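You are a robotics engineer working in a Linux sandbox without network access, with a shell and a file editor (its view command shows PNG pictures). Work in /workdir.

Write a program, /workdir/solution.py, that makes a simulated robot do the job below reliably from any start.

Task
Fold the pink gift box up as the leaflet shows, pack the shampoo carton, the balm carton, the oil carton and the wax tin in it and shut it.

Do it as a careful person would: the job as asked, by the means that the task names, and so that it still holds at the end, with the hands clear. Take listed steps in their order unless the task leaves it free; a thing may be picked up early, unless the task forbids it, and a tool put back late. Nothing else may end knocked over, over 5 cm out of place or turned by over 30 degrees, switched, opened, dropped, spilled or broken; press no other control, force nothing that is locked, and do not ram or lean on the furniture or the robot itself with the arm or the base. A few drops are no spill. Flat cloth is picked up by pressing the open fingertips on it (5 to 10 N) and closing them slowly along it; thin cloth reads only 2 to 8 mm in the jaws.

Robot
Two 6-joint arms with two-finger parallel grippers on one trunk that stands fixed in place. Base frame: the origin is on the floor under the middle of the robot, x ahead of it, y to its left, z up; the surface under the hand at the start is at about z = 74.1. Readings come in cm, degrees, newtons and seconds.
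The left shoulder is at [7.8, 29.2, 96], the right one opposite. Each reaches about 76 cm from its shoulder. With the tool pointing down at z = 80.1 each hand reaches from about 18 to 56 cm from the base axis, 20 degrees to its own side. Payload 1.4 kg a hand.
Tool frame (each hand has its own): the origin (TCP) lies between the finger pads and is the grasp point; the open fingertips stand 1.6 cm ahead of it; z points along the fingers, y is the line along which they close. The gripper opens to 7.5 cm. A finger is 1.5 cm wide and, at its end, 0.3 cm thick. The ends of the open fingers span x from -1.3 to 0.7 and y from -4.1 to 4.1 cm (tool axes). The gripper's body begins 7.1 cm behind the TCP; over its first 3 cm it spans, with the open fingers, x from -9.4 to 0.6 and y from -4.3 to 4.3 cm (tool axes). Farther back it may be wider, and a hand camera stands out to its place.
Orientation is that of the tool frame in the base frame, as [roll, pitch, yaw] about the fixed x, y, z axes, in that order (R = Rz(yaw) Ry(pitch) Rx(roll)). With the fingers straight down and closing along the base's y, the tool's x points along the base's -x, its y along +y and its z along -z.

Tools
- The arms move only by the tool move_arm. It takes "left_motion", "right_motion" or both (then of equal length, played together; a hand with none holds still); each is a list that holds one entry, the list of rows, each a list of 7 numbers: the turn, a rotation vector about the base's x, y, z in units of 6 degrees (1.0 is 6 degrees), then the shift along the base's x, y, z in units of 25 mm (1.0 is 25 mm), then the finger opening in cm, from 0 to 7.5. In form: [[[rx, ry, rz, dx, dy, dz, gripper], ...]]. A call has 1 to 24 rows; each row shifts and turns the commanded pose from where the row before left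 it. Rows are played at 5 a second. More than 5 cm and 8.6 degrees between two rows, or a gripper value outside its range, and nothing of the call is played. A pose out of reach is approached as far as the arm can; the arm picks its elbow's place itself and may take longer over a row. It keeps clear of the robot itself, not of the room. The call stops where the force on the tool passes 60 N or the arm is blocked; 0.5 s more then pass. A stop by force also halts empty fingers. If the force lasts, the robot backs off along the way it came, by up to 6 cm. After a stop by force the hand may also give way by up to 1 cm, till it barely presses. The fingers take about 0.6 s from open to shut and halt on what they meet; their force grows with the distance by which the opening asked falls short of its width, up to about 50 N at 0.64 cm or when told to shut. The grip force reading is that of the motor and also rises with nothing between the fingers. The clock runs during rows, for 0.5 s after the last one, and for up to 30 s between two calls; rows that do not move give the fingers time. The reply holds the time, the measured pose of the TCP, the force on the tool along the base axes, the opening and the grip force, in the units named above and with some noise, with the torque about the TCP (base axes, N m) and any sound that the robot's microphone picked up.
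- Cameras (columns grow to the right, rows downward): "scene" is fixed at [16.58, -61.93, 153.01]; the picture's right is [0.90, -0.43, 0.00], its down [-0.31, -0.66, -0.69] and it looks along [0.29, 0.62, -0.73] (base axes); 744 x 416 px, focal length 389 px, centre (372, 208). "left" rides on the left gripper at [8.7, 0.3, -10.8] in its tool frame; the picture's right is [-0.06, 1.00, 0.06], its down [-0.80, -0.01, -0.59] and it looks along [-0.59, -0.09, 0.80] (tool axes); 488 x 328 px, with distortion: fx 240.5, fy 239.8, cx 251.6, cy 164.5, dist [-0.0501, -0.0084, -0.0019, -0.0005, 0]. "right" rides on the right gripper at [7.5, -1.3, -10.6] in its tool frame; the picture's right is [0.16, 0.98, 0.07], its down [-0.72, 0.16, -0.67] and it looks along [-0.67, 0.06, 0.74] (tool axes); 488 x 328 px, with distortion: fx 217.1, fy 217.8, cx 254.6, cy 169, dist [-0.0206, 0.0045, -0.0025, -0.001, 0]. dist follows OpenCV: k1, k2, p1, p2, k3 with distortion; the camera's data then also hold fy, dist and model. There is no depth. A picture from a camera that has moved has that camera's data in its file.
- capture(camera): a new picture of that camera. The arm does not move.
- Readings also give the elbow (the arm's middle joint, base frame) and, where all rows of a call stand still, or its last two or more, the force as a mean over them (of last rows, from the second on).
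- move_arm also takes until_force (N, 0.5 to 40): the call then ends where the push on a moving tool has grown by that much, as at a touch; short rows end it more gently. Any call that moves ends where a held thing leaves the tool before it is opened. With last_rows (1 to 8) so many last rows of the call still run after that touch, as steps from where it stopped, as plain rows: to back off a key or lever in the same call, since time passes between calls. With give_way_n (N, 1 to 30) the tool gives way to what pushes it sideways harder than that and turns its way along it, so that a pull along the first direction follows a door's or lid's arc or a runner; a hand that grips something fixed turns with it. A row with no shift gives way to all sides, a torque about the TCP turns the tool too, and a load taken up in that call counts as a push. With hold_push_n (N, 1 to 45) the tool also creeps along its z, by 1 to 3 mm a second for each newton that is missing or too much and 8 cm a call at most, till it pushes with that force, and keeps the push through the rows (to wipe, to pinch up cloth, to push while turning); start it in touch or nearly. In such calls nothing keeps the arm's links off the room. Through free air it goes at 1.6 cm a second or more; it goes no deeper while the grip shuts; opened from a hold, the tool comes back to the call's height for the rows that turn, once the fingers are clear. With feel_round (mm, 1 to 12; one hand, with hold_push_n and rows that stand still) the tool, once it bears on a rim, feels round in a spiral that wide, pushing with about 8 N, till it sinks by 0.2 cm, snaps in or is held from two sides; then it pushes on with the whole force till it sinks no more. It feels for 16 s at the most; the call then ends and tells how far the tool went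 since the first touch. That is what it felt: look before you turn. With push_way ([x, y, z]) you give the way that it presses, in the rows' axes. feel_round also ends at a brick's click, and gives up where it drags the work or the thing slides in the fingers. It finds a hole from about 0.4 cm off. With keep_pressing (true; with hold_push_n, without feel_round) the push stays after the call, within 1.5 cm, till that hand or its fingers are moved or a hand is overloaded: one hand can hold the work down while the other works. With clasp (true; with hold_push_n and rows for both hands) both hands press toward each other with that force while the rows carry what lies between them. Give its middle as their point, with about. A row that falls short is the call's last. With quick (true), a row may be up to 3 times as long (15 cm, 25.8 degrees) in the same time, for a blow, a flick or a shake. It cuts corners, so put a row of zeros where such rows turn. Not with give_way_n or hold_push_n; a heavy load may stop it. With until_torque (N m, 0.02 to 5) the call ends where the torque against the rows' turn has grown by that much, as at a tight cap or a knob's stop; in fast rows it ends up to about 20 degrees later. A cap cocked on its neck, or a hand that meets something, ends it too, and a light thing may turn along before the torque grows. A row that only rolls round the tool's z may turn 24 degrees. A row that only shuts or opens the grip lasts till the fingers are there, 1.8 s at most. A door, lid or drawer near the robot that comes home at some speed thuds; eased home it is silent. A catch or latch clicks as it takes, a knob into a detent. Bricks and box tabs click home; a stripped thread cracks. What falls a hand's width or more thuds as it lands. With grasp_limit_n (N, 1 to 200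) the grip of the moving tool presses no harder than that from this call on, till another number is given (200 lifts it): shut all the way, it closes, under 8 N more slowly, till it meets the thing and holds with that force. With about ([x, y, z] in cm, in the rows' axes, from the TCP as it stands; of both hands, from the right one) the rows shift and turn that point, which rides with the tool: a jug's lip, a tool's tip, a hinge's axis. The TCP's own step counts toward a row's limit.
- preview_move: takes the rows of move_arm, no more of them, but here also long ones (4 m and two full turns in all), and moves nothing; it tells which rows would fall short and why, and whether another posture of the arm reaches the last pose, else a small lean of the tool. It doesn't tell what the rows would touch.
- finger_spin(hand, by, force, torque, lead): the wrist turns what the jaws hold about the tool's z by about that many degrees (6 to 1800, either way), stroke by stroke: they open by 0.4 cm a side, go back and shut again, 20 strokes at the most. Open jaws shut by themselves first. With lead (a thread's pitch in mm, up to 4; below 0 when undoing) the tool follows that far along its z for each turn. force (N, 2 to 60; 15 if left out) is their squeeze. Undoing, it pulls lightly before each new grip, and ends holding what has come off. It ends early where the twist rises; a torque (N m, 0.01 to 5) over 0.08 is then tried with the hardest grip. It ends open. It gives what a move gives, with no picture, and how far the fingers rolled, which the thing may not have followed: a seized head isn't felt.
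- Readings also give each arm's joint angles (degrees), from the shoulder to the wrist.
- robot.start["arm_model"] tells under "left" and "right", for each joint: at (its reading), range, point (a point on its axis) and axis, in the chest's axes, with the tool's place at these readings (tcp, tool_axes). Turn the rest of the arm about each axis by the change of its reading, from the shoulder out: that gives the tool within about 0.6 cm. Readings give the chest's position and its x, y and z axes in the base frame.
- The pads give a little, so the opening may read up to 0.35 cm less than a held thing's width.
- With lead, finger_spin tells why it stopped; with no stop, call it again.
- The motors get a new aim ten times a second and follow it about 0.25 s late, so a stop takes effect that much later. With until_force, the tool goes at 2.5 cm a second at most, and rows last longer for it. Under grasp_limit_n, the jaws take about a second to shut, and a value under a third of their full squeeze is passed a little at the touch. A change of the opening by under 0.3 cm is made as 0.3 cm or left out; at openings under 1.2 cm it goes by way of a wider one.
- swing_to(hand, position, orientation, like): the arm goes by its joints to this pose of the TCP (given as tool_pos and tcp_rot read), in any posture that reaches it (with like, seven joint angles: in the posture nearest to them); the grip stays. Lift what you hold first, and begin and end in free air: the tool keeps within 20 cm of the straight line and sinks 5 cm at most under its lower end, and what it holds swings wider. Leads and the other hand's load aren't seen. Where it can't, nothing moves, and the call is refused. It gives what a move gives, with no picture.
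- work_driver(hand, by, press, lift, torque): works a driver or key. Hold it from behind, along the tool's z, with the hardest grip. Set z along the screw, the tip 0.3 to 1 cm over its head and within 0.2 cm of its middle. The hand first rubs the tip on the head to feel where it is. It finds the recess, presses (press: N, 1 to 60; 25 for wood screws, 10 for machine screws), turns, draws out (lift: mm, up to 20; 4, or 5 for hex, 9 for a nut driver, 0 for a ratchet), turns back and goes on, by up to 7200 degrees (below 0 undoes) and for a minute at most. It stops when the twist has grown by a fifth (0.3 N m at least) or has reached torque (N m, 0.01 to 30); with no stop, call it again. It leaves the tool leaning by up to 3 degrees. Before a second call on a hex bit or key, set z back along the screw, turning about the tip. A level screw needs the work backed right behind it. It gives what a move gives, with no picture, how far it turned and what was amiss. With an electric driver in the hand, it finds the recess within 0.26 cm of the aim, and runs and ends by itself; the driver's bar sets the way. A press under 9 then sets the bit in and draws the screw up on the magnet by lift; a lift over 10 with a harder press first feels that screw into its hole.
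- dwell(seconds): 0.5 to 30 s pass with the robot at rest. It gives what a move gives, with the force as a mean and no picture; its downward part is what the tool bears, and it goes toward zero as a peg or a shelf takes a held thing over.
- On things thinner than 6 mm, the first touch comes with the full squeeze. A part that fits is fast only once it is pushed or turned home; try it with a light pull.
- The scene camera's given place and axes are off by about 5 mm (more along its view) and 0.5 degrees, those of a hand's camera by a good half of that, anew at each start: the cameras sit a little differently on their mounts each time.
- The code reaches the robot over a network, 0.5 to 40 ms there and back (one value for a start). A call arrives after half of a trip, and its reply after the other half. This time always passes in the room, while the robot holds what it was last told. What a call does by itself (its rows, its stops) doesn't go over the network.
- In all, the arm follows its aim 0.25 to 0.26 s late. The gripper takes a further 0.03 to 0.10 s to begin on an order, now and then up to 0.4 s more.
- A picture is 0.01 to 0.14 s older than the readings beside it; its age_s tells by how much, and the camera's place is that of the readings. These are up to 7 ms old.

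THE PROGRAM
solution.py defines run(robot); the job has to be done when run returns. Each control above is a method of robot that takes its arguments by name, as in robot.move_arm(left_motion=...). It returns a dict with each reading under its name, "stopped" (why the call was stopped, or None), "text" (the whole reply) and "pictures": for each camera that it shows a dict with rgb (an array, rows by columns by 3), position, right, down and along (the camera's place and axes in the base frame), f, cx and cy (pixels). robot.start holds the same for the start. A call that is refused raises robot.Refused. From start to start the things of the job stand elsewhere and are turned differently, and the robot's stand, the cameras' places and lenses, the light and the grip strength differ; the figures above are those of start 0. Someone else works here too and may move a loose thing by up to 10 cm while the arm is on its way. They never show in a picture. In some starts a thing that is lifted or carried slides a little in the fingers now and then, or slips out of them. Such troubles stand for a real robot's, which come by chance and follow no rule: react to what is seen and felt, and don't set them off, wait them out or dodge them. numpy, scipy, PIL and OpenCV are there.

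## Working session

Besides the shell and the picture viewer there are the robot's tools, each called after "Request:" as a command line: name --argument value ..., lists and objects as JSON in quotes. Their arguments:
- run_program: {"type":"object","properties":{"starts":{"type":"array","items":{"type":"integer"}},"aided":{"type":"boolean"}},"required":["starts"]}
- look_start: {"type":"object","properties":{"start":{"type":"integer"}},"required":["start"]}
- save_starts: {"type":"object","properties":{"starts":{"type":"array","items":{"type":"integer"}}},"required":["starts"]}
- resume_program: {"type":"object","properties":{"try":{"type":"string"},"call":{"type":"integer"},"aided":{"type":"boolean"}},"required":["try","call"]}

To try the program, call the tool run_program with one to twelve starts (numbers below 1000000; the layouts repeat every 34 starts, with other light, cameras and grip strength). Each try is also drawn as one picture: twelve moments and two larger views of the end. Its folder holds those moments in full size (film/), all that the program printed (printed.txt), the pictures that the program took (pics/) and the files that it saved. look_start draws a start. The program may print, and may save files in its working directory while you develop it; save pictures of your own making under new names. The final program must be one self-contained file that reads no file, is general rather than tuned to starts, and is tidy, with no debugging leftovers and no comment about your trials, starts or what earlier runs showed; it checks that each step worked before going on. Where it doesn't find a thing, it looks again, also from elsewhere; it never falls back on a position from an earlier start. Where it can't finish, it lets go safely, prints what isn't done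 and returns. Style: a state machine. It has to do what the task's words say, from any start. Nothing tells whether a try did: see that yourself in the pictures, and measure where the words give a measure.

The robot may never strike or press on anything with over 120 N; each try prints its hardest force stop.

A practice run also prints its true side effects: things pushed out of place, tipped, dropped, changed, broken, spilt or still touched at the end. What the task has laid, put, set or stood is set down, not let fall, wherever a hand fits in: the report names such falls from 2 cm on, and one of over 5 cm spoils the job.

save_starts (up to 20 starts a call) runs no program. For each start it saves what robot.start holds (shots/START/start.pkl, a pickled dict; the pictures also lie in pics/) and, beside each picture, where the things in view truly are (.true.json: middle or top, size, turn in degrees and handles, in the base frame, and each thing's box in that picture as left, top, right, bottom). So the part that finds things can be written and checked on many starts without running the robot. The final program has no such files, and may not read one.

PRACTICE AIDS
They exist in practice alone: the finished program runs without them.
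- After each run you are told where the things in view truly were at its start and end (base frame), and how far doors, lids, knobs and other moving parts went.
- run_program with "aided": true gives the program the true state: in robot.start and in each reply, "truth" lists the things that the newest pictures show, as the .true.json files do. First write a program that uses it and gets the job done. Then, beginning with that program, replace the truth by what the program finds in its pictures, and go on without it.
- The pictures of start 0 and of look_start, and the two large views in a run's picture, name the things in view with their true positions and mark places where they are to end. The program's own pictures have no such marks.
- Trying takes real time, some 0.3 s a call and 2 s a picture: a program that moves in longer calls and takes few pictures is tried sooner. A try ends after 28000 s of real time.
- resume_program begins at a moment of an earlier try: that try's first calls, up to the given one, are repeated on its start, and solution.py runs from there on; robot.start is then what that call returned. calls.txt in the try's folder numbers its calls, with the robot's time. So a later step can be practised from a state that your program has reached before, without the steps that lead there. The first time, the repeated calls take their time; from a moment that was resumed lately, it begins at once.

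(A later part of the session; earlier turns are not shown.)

```bash
cd /workdir && cat src/e_rig.py
```

```text
# ---------------------------------------------------------------- moving

class Setback(Exception):
    """A step went wrong and may be tried again."""


class Step(namedtuple("Step", "T grip force point", defaults=((0, 0, 0), pad()))):
    """A true tool pose and an opening, with the force that this point of the tool is to exert there."""

    def raised(self, height):
        return Step(pose(p=(0, 0, height)) @ self.T, self.grip, point=self.point)

    def load(self, hand, q):
        """By how much the soft joints must be commanded beyond q to give that force."""
        if not np.any(self.force):
            return np.zeros(6)
        axes, points = joint_axes(hand, q)
        return (np.cross(apply(self.T, self.point) - points, self.force) * axes).sum(1) / 100 / STIFFNESS


class Arm:
    def __init__(self, robot, hand, world):
        self.robot, self.hand, self.world = robot, hand, world
        self.sag, self.way = np.zeros(6), np.zeros(6)
        self.take(robot.start)
        self.grip = float(np.clip(self.width, 0, WIDE))
        self.halt()
        self.mate, self.clicks = None, 0
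        self.carried = None   # the good in the jaws, in the tool's frame

    @staticmethod
    def pose_read(reply, hand):
        return pose(Rotation.from_euler("xyz", reply[hand + "_tcp_rot"], degrees=True).as_matrix(),
                    reply[hand + "_tool_pos"])

    def take(self, reply):
        self.read = ik(self.hand, self.pose_read(reply, self.hand))
        self.width = reply[self.hand + "_grip_width"]
        self.squeeze = reply[self.hand + "_gripper_force"]
        self.force = np.array(reply[self.hand + "_ft_force"], float)

    def bend(self):
        lag = self.read - self.command
        return GEAR_GIVE * lag + 0.1 * np.tanh(lag / 0.2)

    def error(self):
        return self.world.joint_error(self.hand, self.read)

    def joints(self):
        return self.read + self.bend() + self.error()

    def place(self):
        return fk(self.hand, self.joints())

    def balls(self):
        return ball_places(self.hand, self.joints(), self.width)

    def here(self):
        return Step(self.place(), self.grip)

    def carry(self, good):
        """Notes how the good sits in the jaws, which centre it between them."""
        good = good.moved(inv(self.place()))
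        self.carried = good.moved(pose(p=-good.place()[1] * EY))

    def orders_to(self, step, speed):
        """Commanded joints and openings that lead straight to the step, at most speed cm apart."""
        start, load, grip = fk(self.hand, self.aim + self.error()), self.load, self.grip
        turn = rotvec(step.T[:3, :3] @ start[:3, :3].T)
        shift = apply(step.T, step.point) - apply(start, step.point)
        goal = ik(self.hand, step.T)
        more = step.load(self.hand, goal) - load
        n = int(max(norm(shift) / speed, (norm(turn) + norm(more)) / min(3 + 2 * speed, 7),
                    abs(step.grip - grip) / (2 * speed), abs(goal - self.error() - self.aim)[2] / (2.5 + 3 * speed))) + 1
        orders = []
        for t in np.arange(1, n + 1) / n:
            R = cv2.Rodrigues(np.radians(t * turn))[0] @ start[:3, :3]
            q = ik(self.hand, tool_at(R, apply(start, step.point) + t * shift, step.point))
            aim = q - self.world.joint_error(self.hand, q)
            self.way = np.clip(self.way + (aim - self.aim) / 0.15, -1, 1)
            self.aim, self.load, self.grip = aim, load + t * more, grip + t * (step.grip - grip)
            command = aim + (1 + GEAR_GIVE) * self.load - self.sag + STICTION * self.way
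            orders.append((np.clip(command, JOINT_LOW - 1, JOINT_HIGH + 1), float(np.clip(self.grip, 0, WIDE))))
        return orders

    def play(self, orders, **options):
        """Plays as many orders as one call takes, and returns those that are left."""
        rows, played = [], []
        while orders:
            (before, after), grip = fk(self.hand, [self.command, orders[0][0]]), orders[0][1]
            turn, shift = rotvec(after[:3, :3] @ before[:3, :3].T), after[:3, 3] - before[:3, 3]
            n = int(max(norm(turn) / 8.4, norm(shift) / 4.8)) + 1
            if len(rows) + n > 24:
                break
            rows += [[*(turn / 6 / n).tolist(), *(shift / 2.5 / n).tolist(), grip]] * n
            self.command, played, orders = orders[0][0], played + orders[:1] * n, orders[1:]
        reply = self.robot.move_arm(**{self.hand + "_motion": [rows]}, **options)
        self.take(reply)
        self.clicks += reply["text"].count("click")
        if reply["stopped"]:
            self.mate.take(reply)
            slack = norm(self.mate.force) < 9
            card_left = re.search(r"row (\d+).*left the tool", reply["text"])
            if card_left and not self.carried:
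                self.command = self.read
                if slack and self.mate.load.any():
                    self.mate.press_again()
                return played[int(card_left[1]) - 1:] + orders
            self.halt()
            if slack:
                self.mate.halt()
            raise Setback(f"the {self.hand} arm was stopped")
        if any(float(short) > 1 for short in re.findall(r"short by ([\d.]+) cm", reply["text"])):
            self.aim, self.load = self.read, np.zeros(6)
            raise Setback(f"the {self.hand} arm fell short")
        return orders

    def halt(self):
        """After a stop, an arm is commanded to about where it is."""
        self.command, self.aim, self.load = self.read, self.read, np.zeros(6)

    def press_again(self):
        """Takes up the push that a stop has ended."""
        command, self.command = self.command, self.read
        self.play([(command, self.grip)])

    def realign(self):
        """In free air, an arm that is far off its aim shows where its command truly is."""
        if abs(self.read - self.command).max() > 1.3:
            self.sag = np.clip(self.sag, -0.4, 0.4)
            self.command, self.aim = self.read - self.sag + STICTION * self.way, self.read

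    def go(self, *steps, speed=1.0, rest=0, **options):
        read, load = self.read, self.load
        orders = [order for step in steps for order in self.orders_to(step, speed)]
        orders += orders[-1:] * rest
        while orders:
            orders = self.play(orders, **options)
        self.world.arm_moved(self.hand, max(abs(self.read - read) + 8 * abs(self.load - load)), self.load)

    def glide(self, *steps, speed=3.0, **options):
        """A move that ends in free air, and so shows how far the joints sag."""
        self.go(*steps, speed=speed, rest=1, **options)
        self.sag += np.clip(0.7 * (self.read - self.aim), -0.7, 0.7)

    def relax(self):
        """Stops pushing, where the hand is."""
        self.go(self.here(), speed=0.6)

    def miss(self, step):
        return apply(self.place(), step.point) - apply(step.T, step.point)

    def settle(self, step, speed=1.5):
        for _ in range(3):
            self.glide(step, speed=speed)
            if norm(self.miss(step)) < 0.15:
                break

    def follow(self, steps, push, most, stride=0.8):
        """Pushes along closely spaced steps, as hard as it takes up to a limit; tells whether it got to the end."""
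        places = np.array([apply(step.T, step.point) for step in steps])
        ways = np.gradient(places, axis=0)
        along = np.append(0, np.cumsum(norm(np.diff(places, axis=0))))
        done, stalls = 0.0, 0
        while done < along[-1] - 0.5 * stride and stalls < 3:
            i = min(np.searchsorted(along, done + stride), len(steps) - 1)
            self.go(steps[i]._replace(force=steps[i].force + push * unit(ways[i])), speed=0.5)
            got = along[np.argmin([norm(self.miss(step)) for step in steps])]
            push = np.clip(push + 2.5 * (along[i] - got), 0, most)
            stalls, done = stalls + (push == most and got < done + 0.1), got
        return stalls < 3


class Rig:
    """Both arms and the cameras, and the room they have."""

    def __init__(self, robot):
        self.robot = robot
        self.world = World({hand: inv(Arm.pose_read(robot.start, hand)) @ View(hand, robot.start["pictures"][hand]).T
                            for hand in HANDS})
        self.arms = {hand: Arm(robot, hand, self.world) for hand in HANDS}
        for hand in HANDS:
            self.arms[hand].mate = self.arms[OTHER[hand]]
        self.gains = dict.fromkeys(CAMERAS, 1)
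        self.doubts = {}   # the ranges of the creases that are being worked on
        for camera in CAMERAS:
            view = self.view_of(camera, robot.start)
            self.gains[camera] = view.grey_gains(self.world.eye(view), self.world.x[2])

    def picture(self, camera):
        return self.view_of(camera, self.robot.capture(camera=camera))

    def view_of(self, camera, reply):
        view = View(camera, reply["pictures"][camera], self.gains[camera])
        if camera in HANDS:
            arm = self.arms[camera]
            view.read = arm.read = ik(camera, view.T @ inv(self.world.mounts[camera]))
            view.bend = arm.bend()
        eye = self.world.eye(view)
        for hand, arm in self.arms.items():
            view.hide_balls(eye, arm.balls(), RADII + (0.1 if hand == camera else 0.7))
            if camera == "scene":
                base, _, elbow = frames(hand, arm.joints())[:3, :3, 3]
                view.hide_balls(eye, np.vstack([np.linspace(base, elbow, 7), base - 6 * EZ]), [5] * 8)
        return view

    def goods_about(self, but=None):
        world = self.world
        goods = [*world.goods.values(), *(good.moved(world.box()) for good in world.packed.values())]
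        return [good for good in goods if good.name != but]

    def inspect(self, cameras=CAMERAS, earlier=()):
        """A look that finds out anew how the creases stand that are being worked on."""
        return self.look(cameras, self.doubts, earlier)

    def look(self, cameras=CAMERAS, doubts=None, earlier=()):
        """Updates the box from new pictures; doubts gives the range of each crease whose angle is not known."""
        views = [self.picture(camera) for camera in cameras]
        carried = [arm.carried.moved(arm.place()) for arm in self.arms.values() if arm.carried]
        masks = [view.free.copy() for view in views]
        for view, good in itertools.product(views, self.goods_about() + carried):
            if good.name not in self.world.packed or self.world.angle("lid") < 45:
                view.hide(view.project(self.world.eye(view), good._replace(size=good.size + (1, 1, 0)).corners()))
        self.world.update([*earlier, *views], doubts or {})
        for view, mask in zip(views, masks):
            view.free = mask
        return views

    def standing(self, but=None):
        """Blocks for the goods and for the panels that rise from the table, but for one and what it carries."""
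        poses = {name: T for name, T in self.world.poses().items() if but not in lineage(name)}
        blocks = [block for block in panel_blocks(poses) if top_of(block) > self.world.x[2] + 1]
        return blocks + [good.block() for good in self.goods_about(but)]

    def inland(self, points):
        """How far behind the table's near edge these points lie."""
        return apply(inv(self.world.table), points)[..., 0]

    def off_leaflet(self, points):
        """How far these points are from the space behind the blank where the leaflet stands."""
        inland, aside, height = np.moveaxis(apply(inv(self.world.table), points) - self.world.x[2] * EZ, -1, 0)
        return np.maximum(self.world.depth + 0.25 * height - inland, abs(aside) - 26)

    def room(self, hand, steps, blocks=(), blades=False, beyond=0):
        """The least room (cm) that these steps leave to the joints' ends and to all around; and the arm's balls."""
        q = np.array([ik(hand, step.T) for step in steps])
        room = joint_margin(q - self.arms[hand].error()).min() / 3
        if room < -3:
            return room, None
        loads = np.array([step.load(hand, posture) for step, posture in zip(steps, q)])
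        grips, pressing = np.array([step.grip for step in steps]), abs(loads).max(1) > 3
        balls = ball_places(hand, q, grips)
        swept = np.concatenate([balls, ball_places(hand, (q + loads)[pressing], grips[pressing])])
        height = balls[..., 2] - self.world.x[2]
        gaps = [room, joint_margin(q + loads - self.arms[hand].error()) / 3, (25 - abs(loads)) / 2,
                (q[:, 2] - JOINT_LOW[2] - 12 * pressing) / 3,
                (swept[..., 0] - RADII - np.interp(swept[..., 2], (90, 100), (16, 14)))[:, BALLS[:, 0] == 6],
                (height - RADII)[:, ~BLADE], self.off_leaflet(balls) + beyond - RADII]
        gaps += [self.inland(apply(step.T, step.point)) - 1 for step in steps if step.force[2] < -10]
        gaps += [(block_distance(balls, *block) - RADII)[:, blades | ~BLADE] + 1 for block in blocks]
        return min(np.min(gap) for gap in gaps), swept

    @staticmethod
    def apart(balls, others):
        """The room between two arms, over any number of postures of each."""
        a, b = balls.reshape(-1, 3), others.reshape(-1, 3)
        return (cdist(a, b) - np.resize(RADII, len(a))[:, None] - np.resize(RADII, len(b))).min() - 3

    def rank(self, options, *around):
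        """Options (cost, hand, steps, payload) as (room, cost, hand, balls, payload), the best first."""
        ranked = [(*self.room(hand, steps, *around), cost, hand, payload) for cost, hand, steps, payload in options]
        ranked = [(room, cost, hand, balls, payload) for room, balls, cost, hand, payload in ranked if room > -1]
        return sorted(ranked, key=lambda option: option[1] - self.comfort(option[0]))

    @staticmethod
    def comfort(room):
        return -6 * np.exp(-room)

    def best(self, ranked):
        """The best of the ranked options, and how good it is."""
        return (self.comfort(ranked[0][0]) - ranked[0][1], ranked[0][4]) if ranked else (-np.inf, None)

    def choose(self, works, holds):
        """The best pair of ranked options that go with each other, and how good it is."""
        best = (-np.inf, None, None)
        for room, cost, hand, balls, work in works:
            for room2, cost2, hand2, balls2, hold in holds:
                score = self.comfort(room) + self.comfort(room2) - cost - cost2
                if score <= best[0]:
                    break
                if hand2 != hand:
                    score += self.comfort(self.apart(balls, balls2) / 2)
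                    best = max(best, (score, work, hold), key=lambda pair: pair[0])
        return best

    def over(self, step):
        """The step, lifted clear of all that stands on the table."""
        step = step.raised(max(self.world.x[2] + WALL + 2.8 - apply(step.T, pad())[2], 0))
        balls = BALLS[BALLS[:, 0] == 6]
        places = apply(step.T, balls[:, 1:4] + np.outer(balls[:, 5], EY) * step.grip / 2)
        places = np.vstack([places] + [arm.carried.moved(step.T).corners() for arm in self.arms.values() if arm.carried])
        lifts, radii = np.arange(0, 20.0), np.pad(balls[:, 4], (0, len(places) - len(balls)))
        close = [(block_distance(places + lifts[:, None, None] * EZ, *block) - radii).min(1) < 2 for block in self.standing()]
        return step.raised(max(lifts[np.any(close, 0)], default=-1) + 1 if close else 0)

    def parked(self, hand):
        return Step(pose(DOWN, (32, 36 * SIDE[hand], self.world.x[2] + 19)), self.arms[hand].grip)

    def route(self, hand, start, goal):
        """Steps from one pose to another by the joints, never sinking below the lower end, and over all in between."""
        a, b = ik(hand, start.T), ik(hand, goal.T)
        shares = np.linspace(0, 1, 3 * int(abs(b - a).max() / 12) + 4)
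        steps = [Step(fk(hand, a + t * (b - a)), start.grip + t * (goal.grip - start.grip)) for t in shares]
        heights, clear = np.transpose([(apply(step.T, pad())[2], apply(self.over(step).T, pad())[2]) for step in steps])
        rises = np.maximum(maximum_filter1d(clear * (clear > heights + 0.3), 5), np.maximum(heights, min(heights[[0, -1]]))) - heights
        path = [step.raised(rise) for step, rise in zip(steps[::3], rises[::3])]
        return path[int(rises[0] < 0.5):] + [steps[-1]] * int(rises[-1] > 0.01)

    def travel(self, **goals):
        """Brings the hands to these steps in free air, one at a time, by the shortest way with room."""
        blocks, best = self.standing(), (-np.inf, [])
        for parks in ((), ("left",), ("right",), HANDS, HANDS[::-1]):
            for order in itertools.permutations(goals) if set(parks) <= set(goals) else ():
                now, legs, room = {hand: arm.here() for hand, arm in self.arms.items()}, [], np.inf
                for hand, goal in [(hand, self.parked(hand)) for hand in parks] + [(hand, goals[hand]) for hand in order]:
                    steps, still = self.route(hand, now[hand], goal), now[OTHER[hand]]
                    free, balls = self.room(hand, steps, blocks, True)
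                    if balls is not None:
                        free = min(free, self.apart(balls, ball_places(OTHER[hand], ik(OTHER[hand], still.T), still.grip)) / 2)
                    room, now[hand] = min(room, free), goal
                    legs.append((hand, steps))
                score = self.comfort(room) - 0.1 * sum(len(steps) for _, steps in legs)
                if score > best[0]:
                    best = (score, legs)
        for hand, steps in best[1]:
            if len(steps) > 1 or not np.allclose(steps[0].T, self.arms[hand].place(), atol=0.05, rtol=0.02):
                self.arms[hand].glide(*steps, speed=4.0)

    def park(self):
        self.travel(**{hand: self.parked(hand) for hand in HANDS})

    def overlook(self):
        """Looks at the box from over its two ends."""
        x, y, z = self.world.x[:3]
        self.travel(**{hand: self.over(Step(pose(DOWN, (min(x, 38), y + 4 + 17 * SIDE[hand], z + 17)), 0.5)) for hand in HANDS})
        self.inspect()

    def alone(self, hand, step):
        """Brings one hand over the step, with the other out of the way."""
        self.travel(**{OTHER[hand]: self.parked(OTHER[hand]), hand: self.over(step)})

    def lift(self, *hands):
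        """Takes the hands straight up, leaning them back where the arm could not follow else."""
        for hand in hands:
            here = self.arms[hand].here()
            axis = joint_axes(hand, self.arms[hand].read)[0][1]
            ups = [self.over(here._replace(T=tool_at(rot(axis, -lean) @ here.T[:3, :3], apply(here.T, pad()))))
                   for lean in (0, 10, 20, 35, -15)]
            self.arms[hand].glide(max(ups, key=lambda up: min(joint_margin(ik(hand, up.T)), 2)), speed=2.0)
```

```bash
cd /workdir && sed -n 1,290p src/g_fold.py
```

```text
# ---------------------------------------------------------------- folding

OUTER, INNER = 1, -1


def fingertip(lean, across):
    """The lowest point of a fingertip when the hand leans so far toward its camera."""
    return np.array([0.475 * np.sign(lean) - 0.075, across, 1.6])


class Stance(namedtuple("Stance", "world hand crease along turn lean")):
    """A hand that closes across a crease. Places are given as x (out from the crease) and z (over the table)."""

    def frame(self):
        return self.world.box() @ crease_frame(self.crease)

    def point(self, finger, grip):
        return fingertip(self.lean, -np.sign(self.turn) * finger * grip / 2)

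    def step(self, x, z, tilt, grip, finger=OUTER, force=(0, 0)):
        """A positive tilt raises the outer finger."""
        F, point = self.frame(), self.point(finger, grip)
        R = F[:3, :3] @ rot(EY, -tilt) @ rot(EZ, self.turn) @ DOWN @ rot(EY, -self.lean)
        return Step(tool_at(R, apply(F, (x, self.along, z)), point), grip, F[:3, :3] @ (force[0], 0, force[1]), point)

    def where(self, arm, finger=OUTER):
        return apply(inv(self.frame()) @ arm.place(), self.point(finger, arm.width))[::2]

    def as_aimed(self, arm):
        """This stance, at that place along the crease where the arm aims now."""
        return self._replace(along=apply(inv(self.frame()) @ fk(arm.hand, arm.aim + arm.error()), self.point(0, 0))[1])

    def polar(self, panel, y):
        """How far from the crease, and at which angle, this place on a panel's middle line now is."""
        x, _, z = apply(inv(self.frame()) @ self.world.poses()[panel], (0, y, MID))
        return np.hypot(x, z - MID), heading((x, z - MID))

    def astride(self, z, grip):
        """The fingertips at this height on either side of the standing wall."""
        return self.step(-0.35 if self.crease == "front" else 4 * cos(self.world.angle(self.crease)), z, 0, grip, 0)

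    def pinch(self, x, tilt, width, press, squeeze=0.0):
        """The inner finger presses on the card at x, and the jaws are told to shut to less than this width."""
        return self.step(x, BOARD, tilt, width, INNER, (0, -press))._replace(grip=width - squeeze)

    def bend(self, x, radius, angle, press):
        """A pinch whose outer fingertip is behind a flap at this angle, so far from its crease."""
        across = behind(radius, angle) - (x, BOARD)
        step = self.step(x, BOARD, heading(across), norm(across), INNER, (-np.interp(angle, (115, 150), (0, 0.3 * press)), -press))
        return step._replace(point=self.point(np.interp(angle, (110, 160), (-1, 0)), step.grip))

    def scoop(self, length, angle, push=0.0, overlap=1.8):
        """The slanted outer finger under the edge of a flap at this angle, and later behind it."""
        steep = max(angle, 65)
        x, z = behind(length, angle) - overlap * ray(steep)
        inward = -np.interp(steep - angle, (0, 25), (0, push))
        return self.step(x, max(z, 0.1), -25, 3.0, force=(inward * cos(angle), inward * sin(angle)))

    def heave(self, length, angle, push=0.0):
        """The slanted, shut fingers under the lid or the back wall, and 2 cm past this place on it."""
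        tilt = np.interp(angle, (5, 20, 48, 76), (-40, -62, -62, -40))
        steep = max(angle, 106 + tilt)
        x, z = behind(length, angle) - 2 * ray(steep)
        return self.step(x, max(z, 0.3), tilt, 0.2, INNER, (-push * sin(angle), push * cos(angle)))

    def lower(self, angle, push=0.0, brace=0.0):
        """The inner finger on the lid, at this angle to the upright back wall; the outer one closes in behind the wall."""
        place = behind(5.6, 90 + angle) + (0, WALL)
        across = (np.interp(angle, (40, 64), (2.5, MID)), 3.8) - place
        return self.step(*place, max(heading(across), -40), min(norm(across), WIDE), INNER,
                         (-brace - push * cos(angle), -push * sin(angle)))

    def tuck(self, lid, flap, push=0.0, down=0.0):
        """From the front, the shut fingertips on the face of the lid's flap, when lid and flap are at these angles."""
        T = self.world.poses(changes={"lid": lid + 90 - self.world.angle("back"), "flap": flap})["flap"]
        x, _, z = apply(inv(self.frame()) @ T, PANELS["flap"].crease + (0, 2.8, -0.3))
        return self.step(x, z, -40, 0.2, INNER, (-push, -push * cos(lid) - down))

    def stop(self, x, z, down=0.0):
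        """The shut fingertips before the front wall, slanted out of the lid's way."""
        return self.step(x, z, -32, 0.2, INNER, (0, -down))

    def flush(self, rise, down=0.0):
        """The outer fingertip over the rim, and the inner one over the shut lid."""
        return self.step(-0.4, TOP + rise, 0, 1.8, OUTER, (0, -down))

    def clamp(self, wall, tilt, grip, radius=WALL - 0.25, down=0.0):
        """The jaws over the inner wall and the rim, with their tips on the front wall when that is at this angle."""
        return self.step(*(radius * ray(wall) + (0, MID)), tilt, grip, 0, (0, -down))

    def sweep(self, wall, over, push=0.0, outside=0.0):
        """The inner fingertip low on the inner wall, at this angle to the front wall at that; the outer one trails."""
        x, z = WALL * ray(wall) + 0.66 * ray(wall + 62) + behind(1.0, wall + over)
        return self.step(x + outside, max(z, 4.3), -42, 5.5, INNER, (-push, 0))

    def roll(self, over, down):
        """The outer fingertip on the upright front wall, and the inner one on the inner wall at this angle to it."""
        outer = np.array([MID, np.interp(over, (90, 150), (2.7, 2.0))])
        across = outer - (-0.5, WALL + 0.3) - behind(3.3, 88 + over)
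        return self.step(*outer, min(heading(across), 0), norm(across), OUTER, (-4, -down))

    def sleeve(self, z, grip, down=0.0, tilt=0):
        """The jaws over the upright front wall, down to this height. A tilt draws the inner wall downward."""
        slant = (WALL - z) * sin(0.7 * tilt)
        return self.step(MID + slant, z, tilt, max(grip, 1 + slant), OUTER, (0, -down))._replace(grip=grip)


def behind(radius, angle):
    """The place on the outer face of a flap at this angle, so far from its crease."""
    return np.array([radius * cos(angle) + MID * sin(angle), MID + radius * sin(angle) - MID * cos(angle)])


class Astride(namedtuple("Astride", "world hand ear turn skew lean")):
    """A hand astride a side wall at an ear. Places are given from the ear's crease: inward, and along the wall."""

    def step(self, finger, inward, along, z, grip, tilt=0, force=(0, 0)):
        """That finger's leading corner at this place; a tilt lowers the outer finger."""
        box, signs = self.world.box(), -np.sign(PANELS[self.ear].crease) * (1, 1, 0)
        R = rot(EY, -signs[0] * tilt) @ rot(EZ, self.turn + self.skew) @ DOWN @ rot(EY, -self.lean)
        point = fingertip(0.5 - self.fin_leads(), -finger * np.sign(R[0, 1]) * signs[0] * grip / 2)
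        place = signs * (inward - HALF_X, along - 7.82, 0) + z * EZ
        return Step(box @ tool_at(R, place, point), grip, box[:3, :3] @ (signs * (*force, 0)), point)

    def fin_leads(self):
        return int(self.turn * PANELS[self.ear].crease[1] < 0)

    def poke(self, angle, push=0.0):
        """The outer fingertip low behind the ear, where it does not tip the side wall."""
        inward, along = (4.4 * sin(angle), -4.4 * cos(angle)) if angle > 0 else (6 * sin(angle), -4.4)
        return self.step(OUTER, inward, along, 1.3, np.clip(2.8 - inward, 3.5, WIDE), 18,
                         (push * cos(angle), push * sin(angle)))

    def swing(self, angle, push=0.0, outside=1.6):
        """The inner finger behind the ear's top edge, and the other one so far outside the wall."""
        lead = 2.5 * np.tan(RAD * (42 - self.lean if self.fin_leads() else self.lean))
        inward, along = 3.5 * sin(angle) - MID * cos(angle), -3.5 * cos(angle) - MID * sin(angle)
        return self.step(INNER, inward, along - lead, 2.2, inward + outside, 0, (push * cos(angle), push * sin(angle)))


class Hold(namedtuple("Hold", "world hand place turn lean grip")):
    """Fingertips that press the box to the table."""

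    def step(self, force=(0, 0, 0)):
        box, point = self.world.box(), fingertip(self.lean, 0)
        R = box[:3, :3] @ rot(EZ, self.turn) @ DOWN @ rot(EY, -self.lean)
        return Step(tool_at(R, apply(box, self.place), point), self.grip, force, point)


def flap_length(name):
    outline = PANELS[name].outline
    return apply(inv(crease_frame(name)), np.column_stack([outline, np.zeros(len(outline))]))[:, 0].max()


class Folder(Packer):
    """The ways of bending the card."""

    def stances(self, crease, alongs, leans=(-12, -3, 4, 12, 19, 26)):
        for hand, along, turn, lean in itertools.product(HANDS, alongs, (90, -90), leans):
            yield 0.02 * abs(lean - 4) + 0.06 * abs(along - alongs[0]), Stance(self.world, hand, crease, along, turn, lean)

    def holds(self, places, blocks=(), z=BOARD, grip=6.0, leans=(-20, 3, 20, 35), force=22):
        """Ranked ways of pressing on the box at these places, of which the first is liked best."""
        options = []
        for hand, place, turn, lean in itertools.product(HANDS, places, range(0, 360, 30), leans):
            hold = Hold(self.world, hand, (*place, z), turn, lean, grip)
            options.append((0.05 * norm(np.subtract(place, places[0])) + 0.012 * abs(lean), hand,
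                            [hold.step(-force * EZ), hold.step().raised(7.5 - z)], hold))
        return self.rank(options, self.standing() + list(blocks), True)

    def rim_holds(self, xs, force):
        """Ranked ways of pressing on the rolled front wall, with the fingertips lying across it."""
        holds = self.holds([(x, -7.75) for x in xs], z=TOP, grip=0.3, leans=(0,), force=force)
        return [option for option in holds if abs(sin(option[4].turn)) > 0.4]

    def press(self, hold, force):
        arm = self.arms[hold.hand]
        arm.settle(hold.step().raised(1))
        if arm.miss(hold.step())[2] > 1.8:
            raise Setback("something is in the way of the holding hand")
        arm.go(hold.step(), hold.step(-force * EZ))
        self.world.loosen_box(0.3, 1)

    def release(self, hold):
        arm = self.arms[hold.hand]
        arm.relax()
        self.lift(hold.hand)
        self.world.loosen_box(0.8, 2)

    def take_hold(self, hold, hand, step, force):
        """One hand holds the box down, and the other waits over its first step."""
        self.travel(**{hold.hand: self.over(hold.step()), hand: self.over(step)})
        self.look_again()
        self.press(hold, force)

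    def look_again(self, cameras=CAMERAS):
        """A look that also makes sure that the box still is where the step was planned for."""
        before = self.world.x[:2].copy()
        self.look(cameras)
        if norm(self.world.x[:2] - before) > 2.5:
            raise Setback("the box has been moved")

    def track(self, place):
        """The panels' poses as the box goes straight to this place (x, y, yaw)."""
        track = []
        for between in np.linspace(self.world.x[World.PLACE], place, 6):
            with self.world.box_at(between):
                track.append(self.world.poses())
        return track

    def pushed(self, track):
        """Each good that lies in the box's track, with the place to which the box would push it."""
        for good in list(self.world.goods.values()):
            gaps = [min(block_distance(good.dots() - 2 * EZ, *block).min() for block in panel_blocks(poses)) for poses in track]
            met = np.less(gaps, min(gaps[0] - 0.2, 1.0))
            if met.any():
                yield good, apply(track[-1]["floor"] @ inv(track[met.argmax() - 1]["floor"]), good.place())

    def toll(self, place):
        """What speaks against bringing the box to this place: goods in the way, or the leaflet."""
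        track = self.track(place)
        gaps = [min(self.off_leaflet(corners_of(block)).min() for block in panel_blocks(poses)) for poses in track]
        if min(gaps) < min(gaps[0] - 0.2, 1.0):
            return np.inf
        return sum(2 + 0.5 * norm(end - good.place()) for good, end in self.pushed(track))

    def move_box(self, place):
        """Brings the box to this place, after putting aside the goods that it would push far or toward the table's edge."""
        track = self.track(place)
        met = list(self.pushed(track))
        for good, end in met:
            ease, grasp = self.best(self.grasps(good, 1.6))
            if ease > -6 and (self.inland(end) < 7 or norm(end - good.place()) > 7):
                self.pick(good, grasp)
                self.set_down(self.arms[grasp.hand], [block for poses in track[1::2] for block in panel_blocks(poses)])
        (self.drag if self.handles() else self.slide)(place)
        if met:
            self.seek_goods([good.name for good, _ in met])

    def berths(self, least):
        """Places between the arms, so far behind the table's edge at least, to which the box could be brought."""
        world, berths = self.world, []
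        square = world.x[3] + wrap(heading(world.table[:, 0]) - world.x[3], 180)
        yaws = square + np.arange(-28, 29, 14) if self.handles() else [world.x[3]]
        for depth, aside, yaw in itertools.product(np.arange(least, 22, 3), range(-16, 17, 8), yaws):
            x = (world.table[:3, 3] @ world.table[:3, 0] + depth - aside * world.table[1, 0]) / world.table[0, 0]
            if 33 < x and (x < 41 or depth < 17):
                berths.append(np.array([x, aside, yaw]))
        return sorted(berths, key=lambda place: norm((place - world.x[World.PLACE]) * (1, 1, 0.3)))

    def arrange(self, plan, least=7.0, fair=-3.0):
        """The best plan, after bringing the box to a better place if the plan is less than fair where it is."""
        for moves_left in (3, 2, 1, 0):
            found = plan()
            score = found[0] - 5 * max(least - 1.5 - self.inland(self.world.x[:3]), 0)
            best, berth = score + 1, None
            for place in self.berths(least) if score < fair and moves_left else ():
                toll = self.toll(place)
                if toll < -best:
                    with self.world.box_at(place):
                        best, berth = max((best, berth), (plan()[0] - toll, place), key=lambda pair: pair[0])
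                if berth is not None and best > fair + 0.5:
                    break
            if berth is None:
                break
            self.move_box(berth)
        if found[1] is None:
            raise Setback("the hands have no room for the next step")
        return found[1:]

    def slide(self, place):
        """Presses lightly on the flat blank and slides it to this place (x, y, yaw)."""
        world, options = self.world, []
        for _, cost, hand, _, hold in self.holds([(x, y) for x in (0, -4, 4, -7, 7) for y in (6, 0)], grip=2.0, force=8):
            with world.box_at(place):
                room = self.room(hand, [hold.step(-11 * EZ), hold.step().raised(7)], self.standing())[0]
            if room > -1:
                options.append((cost - self.comfort(room), hand, [hold.step(), hold.step().raised(7)], hold))
        hold = self.best(self.rank(options, self.standing()))[1]
        if hold is None:
            return self.slide(self.halfway(place))
        self.alone(hold.hand, hold.step())
        self.look_again([hold.hand, "scene"])
        self.press(hold, 8)
        pull = 2.5 * unit(np.append(place[:2] - world.x[:2], 0))
        world.x[:2] = place[:2]
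        self.arms[hold.hand].go(hold.step(pull - 8 * EZ), speed=0.7, rest=1)
        world.loosen_box(1, 8)
        self.release(hold)
```

```bash
cd /workdir && sed -n 291,560p src/g_fold.py
```

```text
        self.look()

    def halfway(self, place):
        here = self.world.x[World.PLACE]
        if norm(place - here) < 6:
            raise Setback("no hand can move the box")
        return (here + place) / 2

    def handles(self):
        """The walls that stand, and by which the box can be drawn."""
        return [name for name in (*SIDES, "front") if abs(self.world.angle(name) - 90) < 16]

    def drag(self, place):
        """Takes the box by a wall and draws it to this place (x, y, yaw)."""
        world, here, options = self.world, self.world.x[World.PLACE], []
        for cost, s in itertools.chain(*[self.stances(name, (0, -4, 4)) for name in self.handles()]):
            with world.box_at(place):
                room = self.room(s.hand, [s.astride(7, 3.5), s.astride(2.8, 3.5)], self.standing())[0]
            if room > -1:
                options.append((cost - self.comfort(room), s.hand, [s.astride(7, 3.5), s.astride(2.8, 3.5)], s))
        stance = self.best(self.rank(options, self.standing()))[1]
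        if stance is None:
            return self.drag(self.halfway(place))
        arm = self.arms[stance.hand]
        self.alone(stance.hand, stance.astride(7, 3.5))
        self.look_again([stance.hand, "scene"])
        arm.settle(stance.astride(5.8, 3.5))
        arm.go(stance.astride(2.8, 3.5), stance.astride(2.8, 0), speed=0.6, rest=2, grasp_limit_n=35)
        grasp, path = inv(arm.place()) @ world.box(), []
        for between in np.linspace(world.x[World.PLACE], place, 5):
            with world.box_at(between):
                path.append(stance.astride(3.0, 0))
        arm.go(*path, speed=0.7, rest=1)
        box = arm.place() @ grasp
        world.x[World.PLACE] = *box[:2, 3], here[2] + wrap(heading(box[:, 0]) - here[2])
        world.loosen_box(1, 5)
        arm.relax()
        arm.go(arm.here()._replace(grip=3.5), grasp_limit_n=200)
        self.lift(stance.hand)
        self.look()

    def straddle(self, stance, x, press):
        """Presses the inner finger on the card at x with the outer one just on the table; tells at which tilt."""
        arm = self.arms[stance.hand]
        arm.glide(stance.step(x, 2.5, -4.4, WIDE, INNER))
        self.look([stance.hand])
        arm.settle(stance.step(x, 1.1, -4.4, WIDE, INNER))
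        arm.go(stance.pinch(x, -4.4, WIDE, 0), stance.pinch(x, -4.4, WIDE, 5), speed=0.3)
        for tilt in np.arange(-4.4, 0, 0.7):
            arm.go(stance.pinch(x, tilt, WIDE, press))
            if arm.force @ stance.frame()[:3, 0] > -0.14 * press:
                break
        return tilt

    def crack(self, stance, length, top, press=28):
        """Lifts a flat flap by its edge till its crease gives. The inner finger slides, which keeps the pinch tight."""
        arm, level = self.arms[stance.hand], self.straddle(stance, length - 7.05, press)

        def pinched(tilt, more=0.0):
            width = np.interp(tilt, (level, 12, top), (6.6, 5.6, 5.4))
            x = np.sqrt(length ** 2 - (width * sin(max(tilt + 2, 0))) ** 2) - width * cos(tilt)
            down = np.interp(tilt, (12, top), (press, 0.8 * press))
            return stance.step(x, BOARD, tilt, width + more, INNER, (-0.15 * down, -down))

        arm.go(stance.pinch(length - 7.05, level, 7.2, press, 0.6), rest=1)
        arm.go(*[pinched(tilt) for tilt in (*np.arange(level, 12, 1.2), *np.linspace(13, top, 4))])
        arm.go(pinched(top, 1.0))
        self.let_go(stance, stance.where(arm, INNER)[0], top)

    def let_go(self, stance, x, tilt):
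        self.arms[stance.hand].glide(stance.pinch(x, tilt, WIDE, 0), stance.step(x + 0.3, 2.5, 26, WIDE, INNER),
                                     speed=1.5, grasp_limit_n=200)
        self.world.loosen_box(0.5, 2)

    def gauge(self, stance, step=None):
        """Looks from here and from over the inner side of the crease, or the step, since one view can't tell a flap's angle."""
        arm, first = self.arms[stance.hand], self.picture(stance.hand)
        arm.glide(step or stance.step(max(stance.where(arm, INNER)[0], -3), 3, 0, WIDE, INNER))
        self.inspect([stance.hand, "scene"], [first])
        if self.world.match < 0.35:
            raise Setback("the box does not look as it should")

    def ratchet(self, stance, length, top, press=24):
        """Takes a flap whose edge is off the table as far over as one pinch can."""
        arm, start = self.arms[stance.hand], self.world.angle(stance.crease)
        edge = behind(length, start)
        x = max(max(edge[0], 0.3) + 0.5 - WIDE, -length - 0.8)
        level = np.interp(edge[1], (1, 2, 4), (-4, -1, 5))
        radius = min(length - 1.2, 0.15 - 0.5 * x)

        def on_edge(angle, tilt):
            return (behind(length, angle) - (x, BOARD)) @ (cos(tilt), sin(tilt))

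        arm.settle(stance.step(x, 1.1, level, WIDE, INNER))
        arm.go(stance.pinch(x, level, WIDE, 0), stance.pinch(x, level, WIDE, press))
        if start < 70:
            arm.go(stance.pinch(x, level, 6.9, press, 0.8), rest=2, grasp_limit_n=0.45 * press)
            for tilt in (14, 28):
                width = arm.width - 0.6
                arm.go(stance.pinch(x, tilt, width, press, min(1.2, width - on_edge(110, 28))), speed=0.5)
            while on_edge(105, 28) < arm.width < width - 0.5:
                width = arm.width - 0.5
                arm.go(stance.pinch(x, 28, width, press, 0.8), speed=0.5, rest=1)
        if start >= 70 or arm.width < on_edge(100, 28):
            path = [stance.bend(x, radius, angle, press) for angle in np.linspace(100, top if radius > 1.9 else 120, 6)]
            arm.go(*path, speed=0.5, rest=1, grasp_limit_n=0.7 * press)
            arm.go(*path[::-1], speed=0.5)
        arm.go(stance.pinch(x, 20, WIDE, press), speed=0.5, grasp_limit_n=200)
        self.let_go(stance, x, 20)

    def flap_options(self, name, alongs, length=None, whole=True):
        """Ranked stances for lifting a flap's edge and, if whole, for working it right over."""
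        length, back = length or flap_length(name), self.world.angle("back")
        return self.rank([(cost + 2 * (not -5 < s.lean < 22), s.hand, [
            s.step(length - 7, 7, 0, WIDE, INNER), s.pinch(length - 7, -4.5, WIDE, 28), s.pinch(length - 6.5, 28, 6, 26)]
            + whole * [s.bend(-length - 0.8, 0.55 + length / 2, angle, 24) for angle in (126, 170)]
            + ([self.on_lid(s, back).raised(3)] if back > 5 else []), s)
            for cost, s in self.stances(name, alongs)], self.standing(but="back" if "lid" in lineage(name) else name), True)

    def on_lid(self, stance, back):
        """The inner finger over its place on the lid, when the back wall is at this angle and the lid in proportion."""
        world, step = self.world, stance.step(flap_length(stance.crease) - 7, 2.5, -4.4, WIDE, INNER)
        place = apply(inv(world.box()) @ step.T, step.point)
        lid = world.poses(changes={"back": back, "lid": world.angle("lid") * back / max(world.angle("back"), 1)})["lid"]
        return step._replace(T=tool_at(step.T[:3, :3], apply(lid, place), step.point)).raised(back / 12)

    def bear_down(self, stance):
        """Brings the springy lid down near the table with the inner finger."""
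        world = self.world
        self.arms[stance.hand].glide(*[self.on_lid(stance, back) for back in np.linspace(world.angle("back"), 0, 4)], speed=1.2)
        for name in ("back", "lid"):
            world.expect(name, min(world.angle(name), 6), 4)

    def ear_stance(self, name):
        end = np.sign(PANELS[name].crease[1])
        places = [(x, -end * y) for x in (0, -4, 4) for y in (3, 10.5, 16)]

        def plan():
            options = []
            for hand, turn, skew, lean in itertools.product(HANDS, (90, -90), (0, -12, 12), (16, 26, 36)):
                s = Astride(self.world, hand, name, turn, skew, lean)
                steps = [s.poke(-35).raised(6), s.poke(-35), s.poke(100, 2), s.swing(30), s.swing(90, 2), s.swing(180)]
                options.append((0.1 * abs(skew) + 0.04 * (36 - lean), hand, steps, s))
            return self.choose(self.rank(options, self.standing()), self.holds(places))

        return self.arrange(plan)

    def poke_ear(self, stance):
        arm, start = self.arms[stance.hand], min(self.world.angle(stance.ear) - 15, -30)
        arm.glide(stance.poke(start).raised(5))
        self.look([stance.hand])
        arm.settle(stance.poke(start))
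        arm.go(*[stance.poke(angle, 2) for angle in range(0, 81, 20)], speed=0.6)
        arm.go(*[stance.poke(angle) for angle in (50, 20)])

    def turn_ear(self, stance, top):
        """Swings an ear in, and pinches it toward its side wall up to the top angle."""
        arm, start = self.arms[stance.hand], self.world.angle(stance.ear) - 25
        arm.glide(stance.swing(start).raised(4))
        self.look([stance.hand])
        arm.settle(stance.swing(start))
        arm.go(*[stance.swing(angle, 1.5) for angle in np.linspace(start, 110, 5)], stance.swing(130, 1.5, 0.5), speed=0.6)
        arm.go(stance.swing(145, 0, 0.1), stance.swing(top, 0, 0.1), speed=0.3, rest=2, grasp_limit_n=25)
        arm.go(stance.swing(135, 0, 0.1), *[stance.swing(angle) for angle in (110, 90, 70)], speed=0.6, grasp_limit_n=200)

    def front_stance(self):
        def plan():
            works = self.rank([(cost, s.hand, [s.scoop(11, 0).raised(11), s.scoop(11, 0), s.scoop(9.7, 95), s.clamp(20, -35, 0, down=15),
                                               s.clamp(0, 26, 0, down=18), s.sweep(20, 55, 0, 2), s.sweep(84, 88, 3), s.sleeve(1, 1, 14),
                                               s.sleeve(10, 3)], s)
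                               for cost, s in self.stances("front", (0, -2, 2))], self.standing("front"))
            return self.choose(works, self.holds([(x, y) for x in (0, -3, 3) for y in (3.5, 5)]))

        return self.arrange(plan, 7, -7.5)

    def scoop_front(self, stance):
        """Gets a finger under the lifted front edge, and raises the three front panels by it."""
        arm, length = self.arms[stance.hand], stance.polar("inner", -17.9)[0]
        arm.settle(stance.scoop(11.2, 0).raised(0.5))
        arm.go(stance.step(10.6, 0, -25, 3, force=(0, -2)))
        arm.follow([stance.scoop(length, angle, 4) for angle in range(6, 99)], 1, 8, 1.3)

    def curl_front(self, stance):
        """Clamps the inner wall and the rim and turns them together, since a stiff rim would keep the tabs from going home."""
        arm, radius = self.arms[stance.hand], WALL
        arm.go(stance.scoop(9.7, 70), stance.clamp(52, -35, 3.5, 7.5), stance.clamp(45, -35, 3, radius), speed=0.8)
        for grip in (2.5, 1.5):
            radius += WALL - 0.25 - norm(stance.where(arm, 0) - (0, MID))
            arm.go(stance.clamp(45, -35, grip, radius), speed=0.4, rest=1)
        arm.go(stance.clamp(45, -35, 0, radius), speed=0.3, rest=3, grasp_limit_n=35)
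        if not 0.13 < arm.width < 0.9:
            raise Setback("the front wall did not come up")
        arm.follow([stance.clamp(wall, -35, 0) for wall in range(45, 2, -1)], 4, 18)
        arm.go(*[stance.clamp(0, tilt, 0, down=18) for tilt in (-20, 0, 26)], speed=0.5, rest=1)
        arm.go(stance.clamp(25, 22, 0), stance.clamp(55, 22, 0), speed=0.6)
        arm.go(stance.clamp(38, 5, 3.5), stance.step(3.2, 10.5, 0, 3.5, 0), grasp_limit_n=200)

    def roll_front(self, stance):
        """Pushes the front wall upright by the inner wall, and rolls that over the ears and down."""
        arm, wall, over = self.arms[stance.hand], min(self.world.angle("front"), 55), min(self.front_roll(), 95)
        arm.glide(self.over(stance.sweep(wall, over, outside=2.2)))
        arm.settle(stance.sweep(wall, over, outside=2.2))
        arm.go(stance.sweep(wall, over), *[stance.sweep(angle, over + 8, 3) for angle in np.linspace(wall + 10, 86, 4)], speed=0.6)
        for over, down in ((95, 2), (115, 5), (135, 8), (152, 8)):
            arm.go(stance.roll(over, down), speed=0.3, rest=1, grasp_limit_n=20)

    def front_roll(self):
        return self.world.angle("rim") + self.world.angle("inner")

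    def seat_front(self, stance):
        """Pinches the rolled wall shut. The tabs drag on the floor, less with each pinch, and then drop into the slots."""
        arm = self.arms[stance.hand]
        for squeeze in (30, 45, 50, 50, 50):
            arm.go(stance.sleeve(0.9, 3.0, 2), speed=0.4, rest=1)
            if stance.where(arm)[1] > 3.4:
                break
            arm.go(stance.sleeve(1.1, 0), speed=0.25, rest=4, grasp_limit_n=squeeze)
            if arm.width < 0.98 or self.tabs_clicked():
                break
        shut = 0.5 < arm.width < 1.3 and stance.where(arm)[1] < 3.4
        for tilt in (0, 7, 14, 20):
            if shut and not self.tabs_clicked():
                arm.go(stance.sleeve(1.1, 0.3 * (tilt == 0), 5, tilt), speed=0.3, rest=2, grasp_limit_n=22)
        arm.go(stance.sleeve(1.1, max(arm.width, 2.5), 2), speed=0.2, rest=1)
        arm.relax()
        arm.go(stance.step(0.75, max(stance.where(arm)[1], 1.8), 0, 6.8), speed=0.5, grasp_limit_n=200)
        if not shut:
            raise Setback("the front wall did not roll over")

    def press_tabs(self, x, most):
        """Presses on the rolled wall from above, ever harder, till the tabs click."""
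        hold, = self.arrange(lambda: self.best(self.rim_holds([x], 28)))
        arm = self.arms[hold.hand]
        self.alone(hold.hand, hold.step())
        self.look([hold.hand])
        self.press(hold, 10)
        for force in range(14, most + 1, 4):
            _, across, above = arm.miss(hold.step()) @ self.world.box()[:3, :3]
            if not self.tabs_clicked() and above > -0.7 and abs(across) < 0.55:
                arm.go(hold.step(-force * EZ), speed=0.3, rest=2)
        self.release(hold)
        self.inspect()

    def tabs_clicked(self):
        return sum(arm.clicks for arm in self.arms.values()) >= 2

    def lid_options(self, length, last):
        return self.rank([(cost + 0.3 * abs(s.along), s.hand, [
            s.heave(length + 3, 0).raised(7), *[s.heave(length, angle) for angle in (0, 20, 48)], s.heave(8.8, 30), s.heave(8.8, 102),
            *[s.lower(angle, angle / 9) for angle in (30, 66, 90) if angle <= last]], s)
            for cost, s in self.stances("back", (0, -2, 2), (-12, 4, 20, 35))], self.standing("back"))

    def raise_lid(self, stance, panel, y):
        """Lifts the lid by its far end, slides in under it, and pushes it close to its hinge till the back wall stands."""
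        arm, (length, start) = self.arms[stance.hand], stance.polar(panel, y)
        outside = stance.heave(max(length, stance.polar("flap", 32)[0]) + 3.3, min(start, 40) - 3)
        arm.glide(self.over(outside))
        arm.settle(outside.raised(0.5))
        arm.go(outside._replace(force=-2 * EZ), speed=0.3)
        clear = arm.miss(outside)[2] + 0.25   # slanted fingertips would jam on the table
        if clear > 1.5:
            raise Setback("something is in the way behind the lid")
        arm.go(outside.raised(clear), *[stance.heave(length - 0.6, angle).raised(clear)
                                        for angle in np.linspace(min(start, 40) + 1, 48, 10)], speed=0.7)
        arm.go(stance.heave(14, 40), stance.heave(8.8, 30), speed=0.8)
        arm.go(*[stance.heave(8.8, angle, 2.5) for angle in np.linspace(40, 102, 7)], speed=0.5, rest=1)
        self.world.loosen_box(0.6, 2)
        self.look(doubts={"back": (12, 92), "lid": (8, 64)})
```

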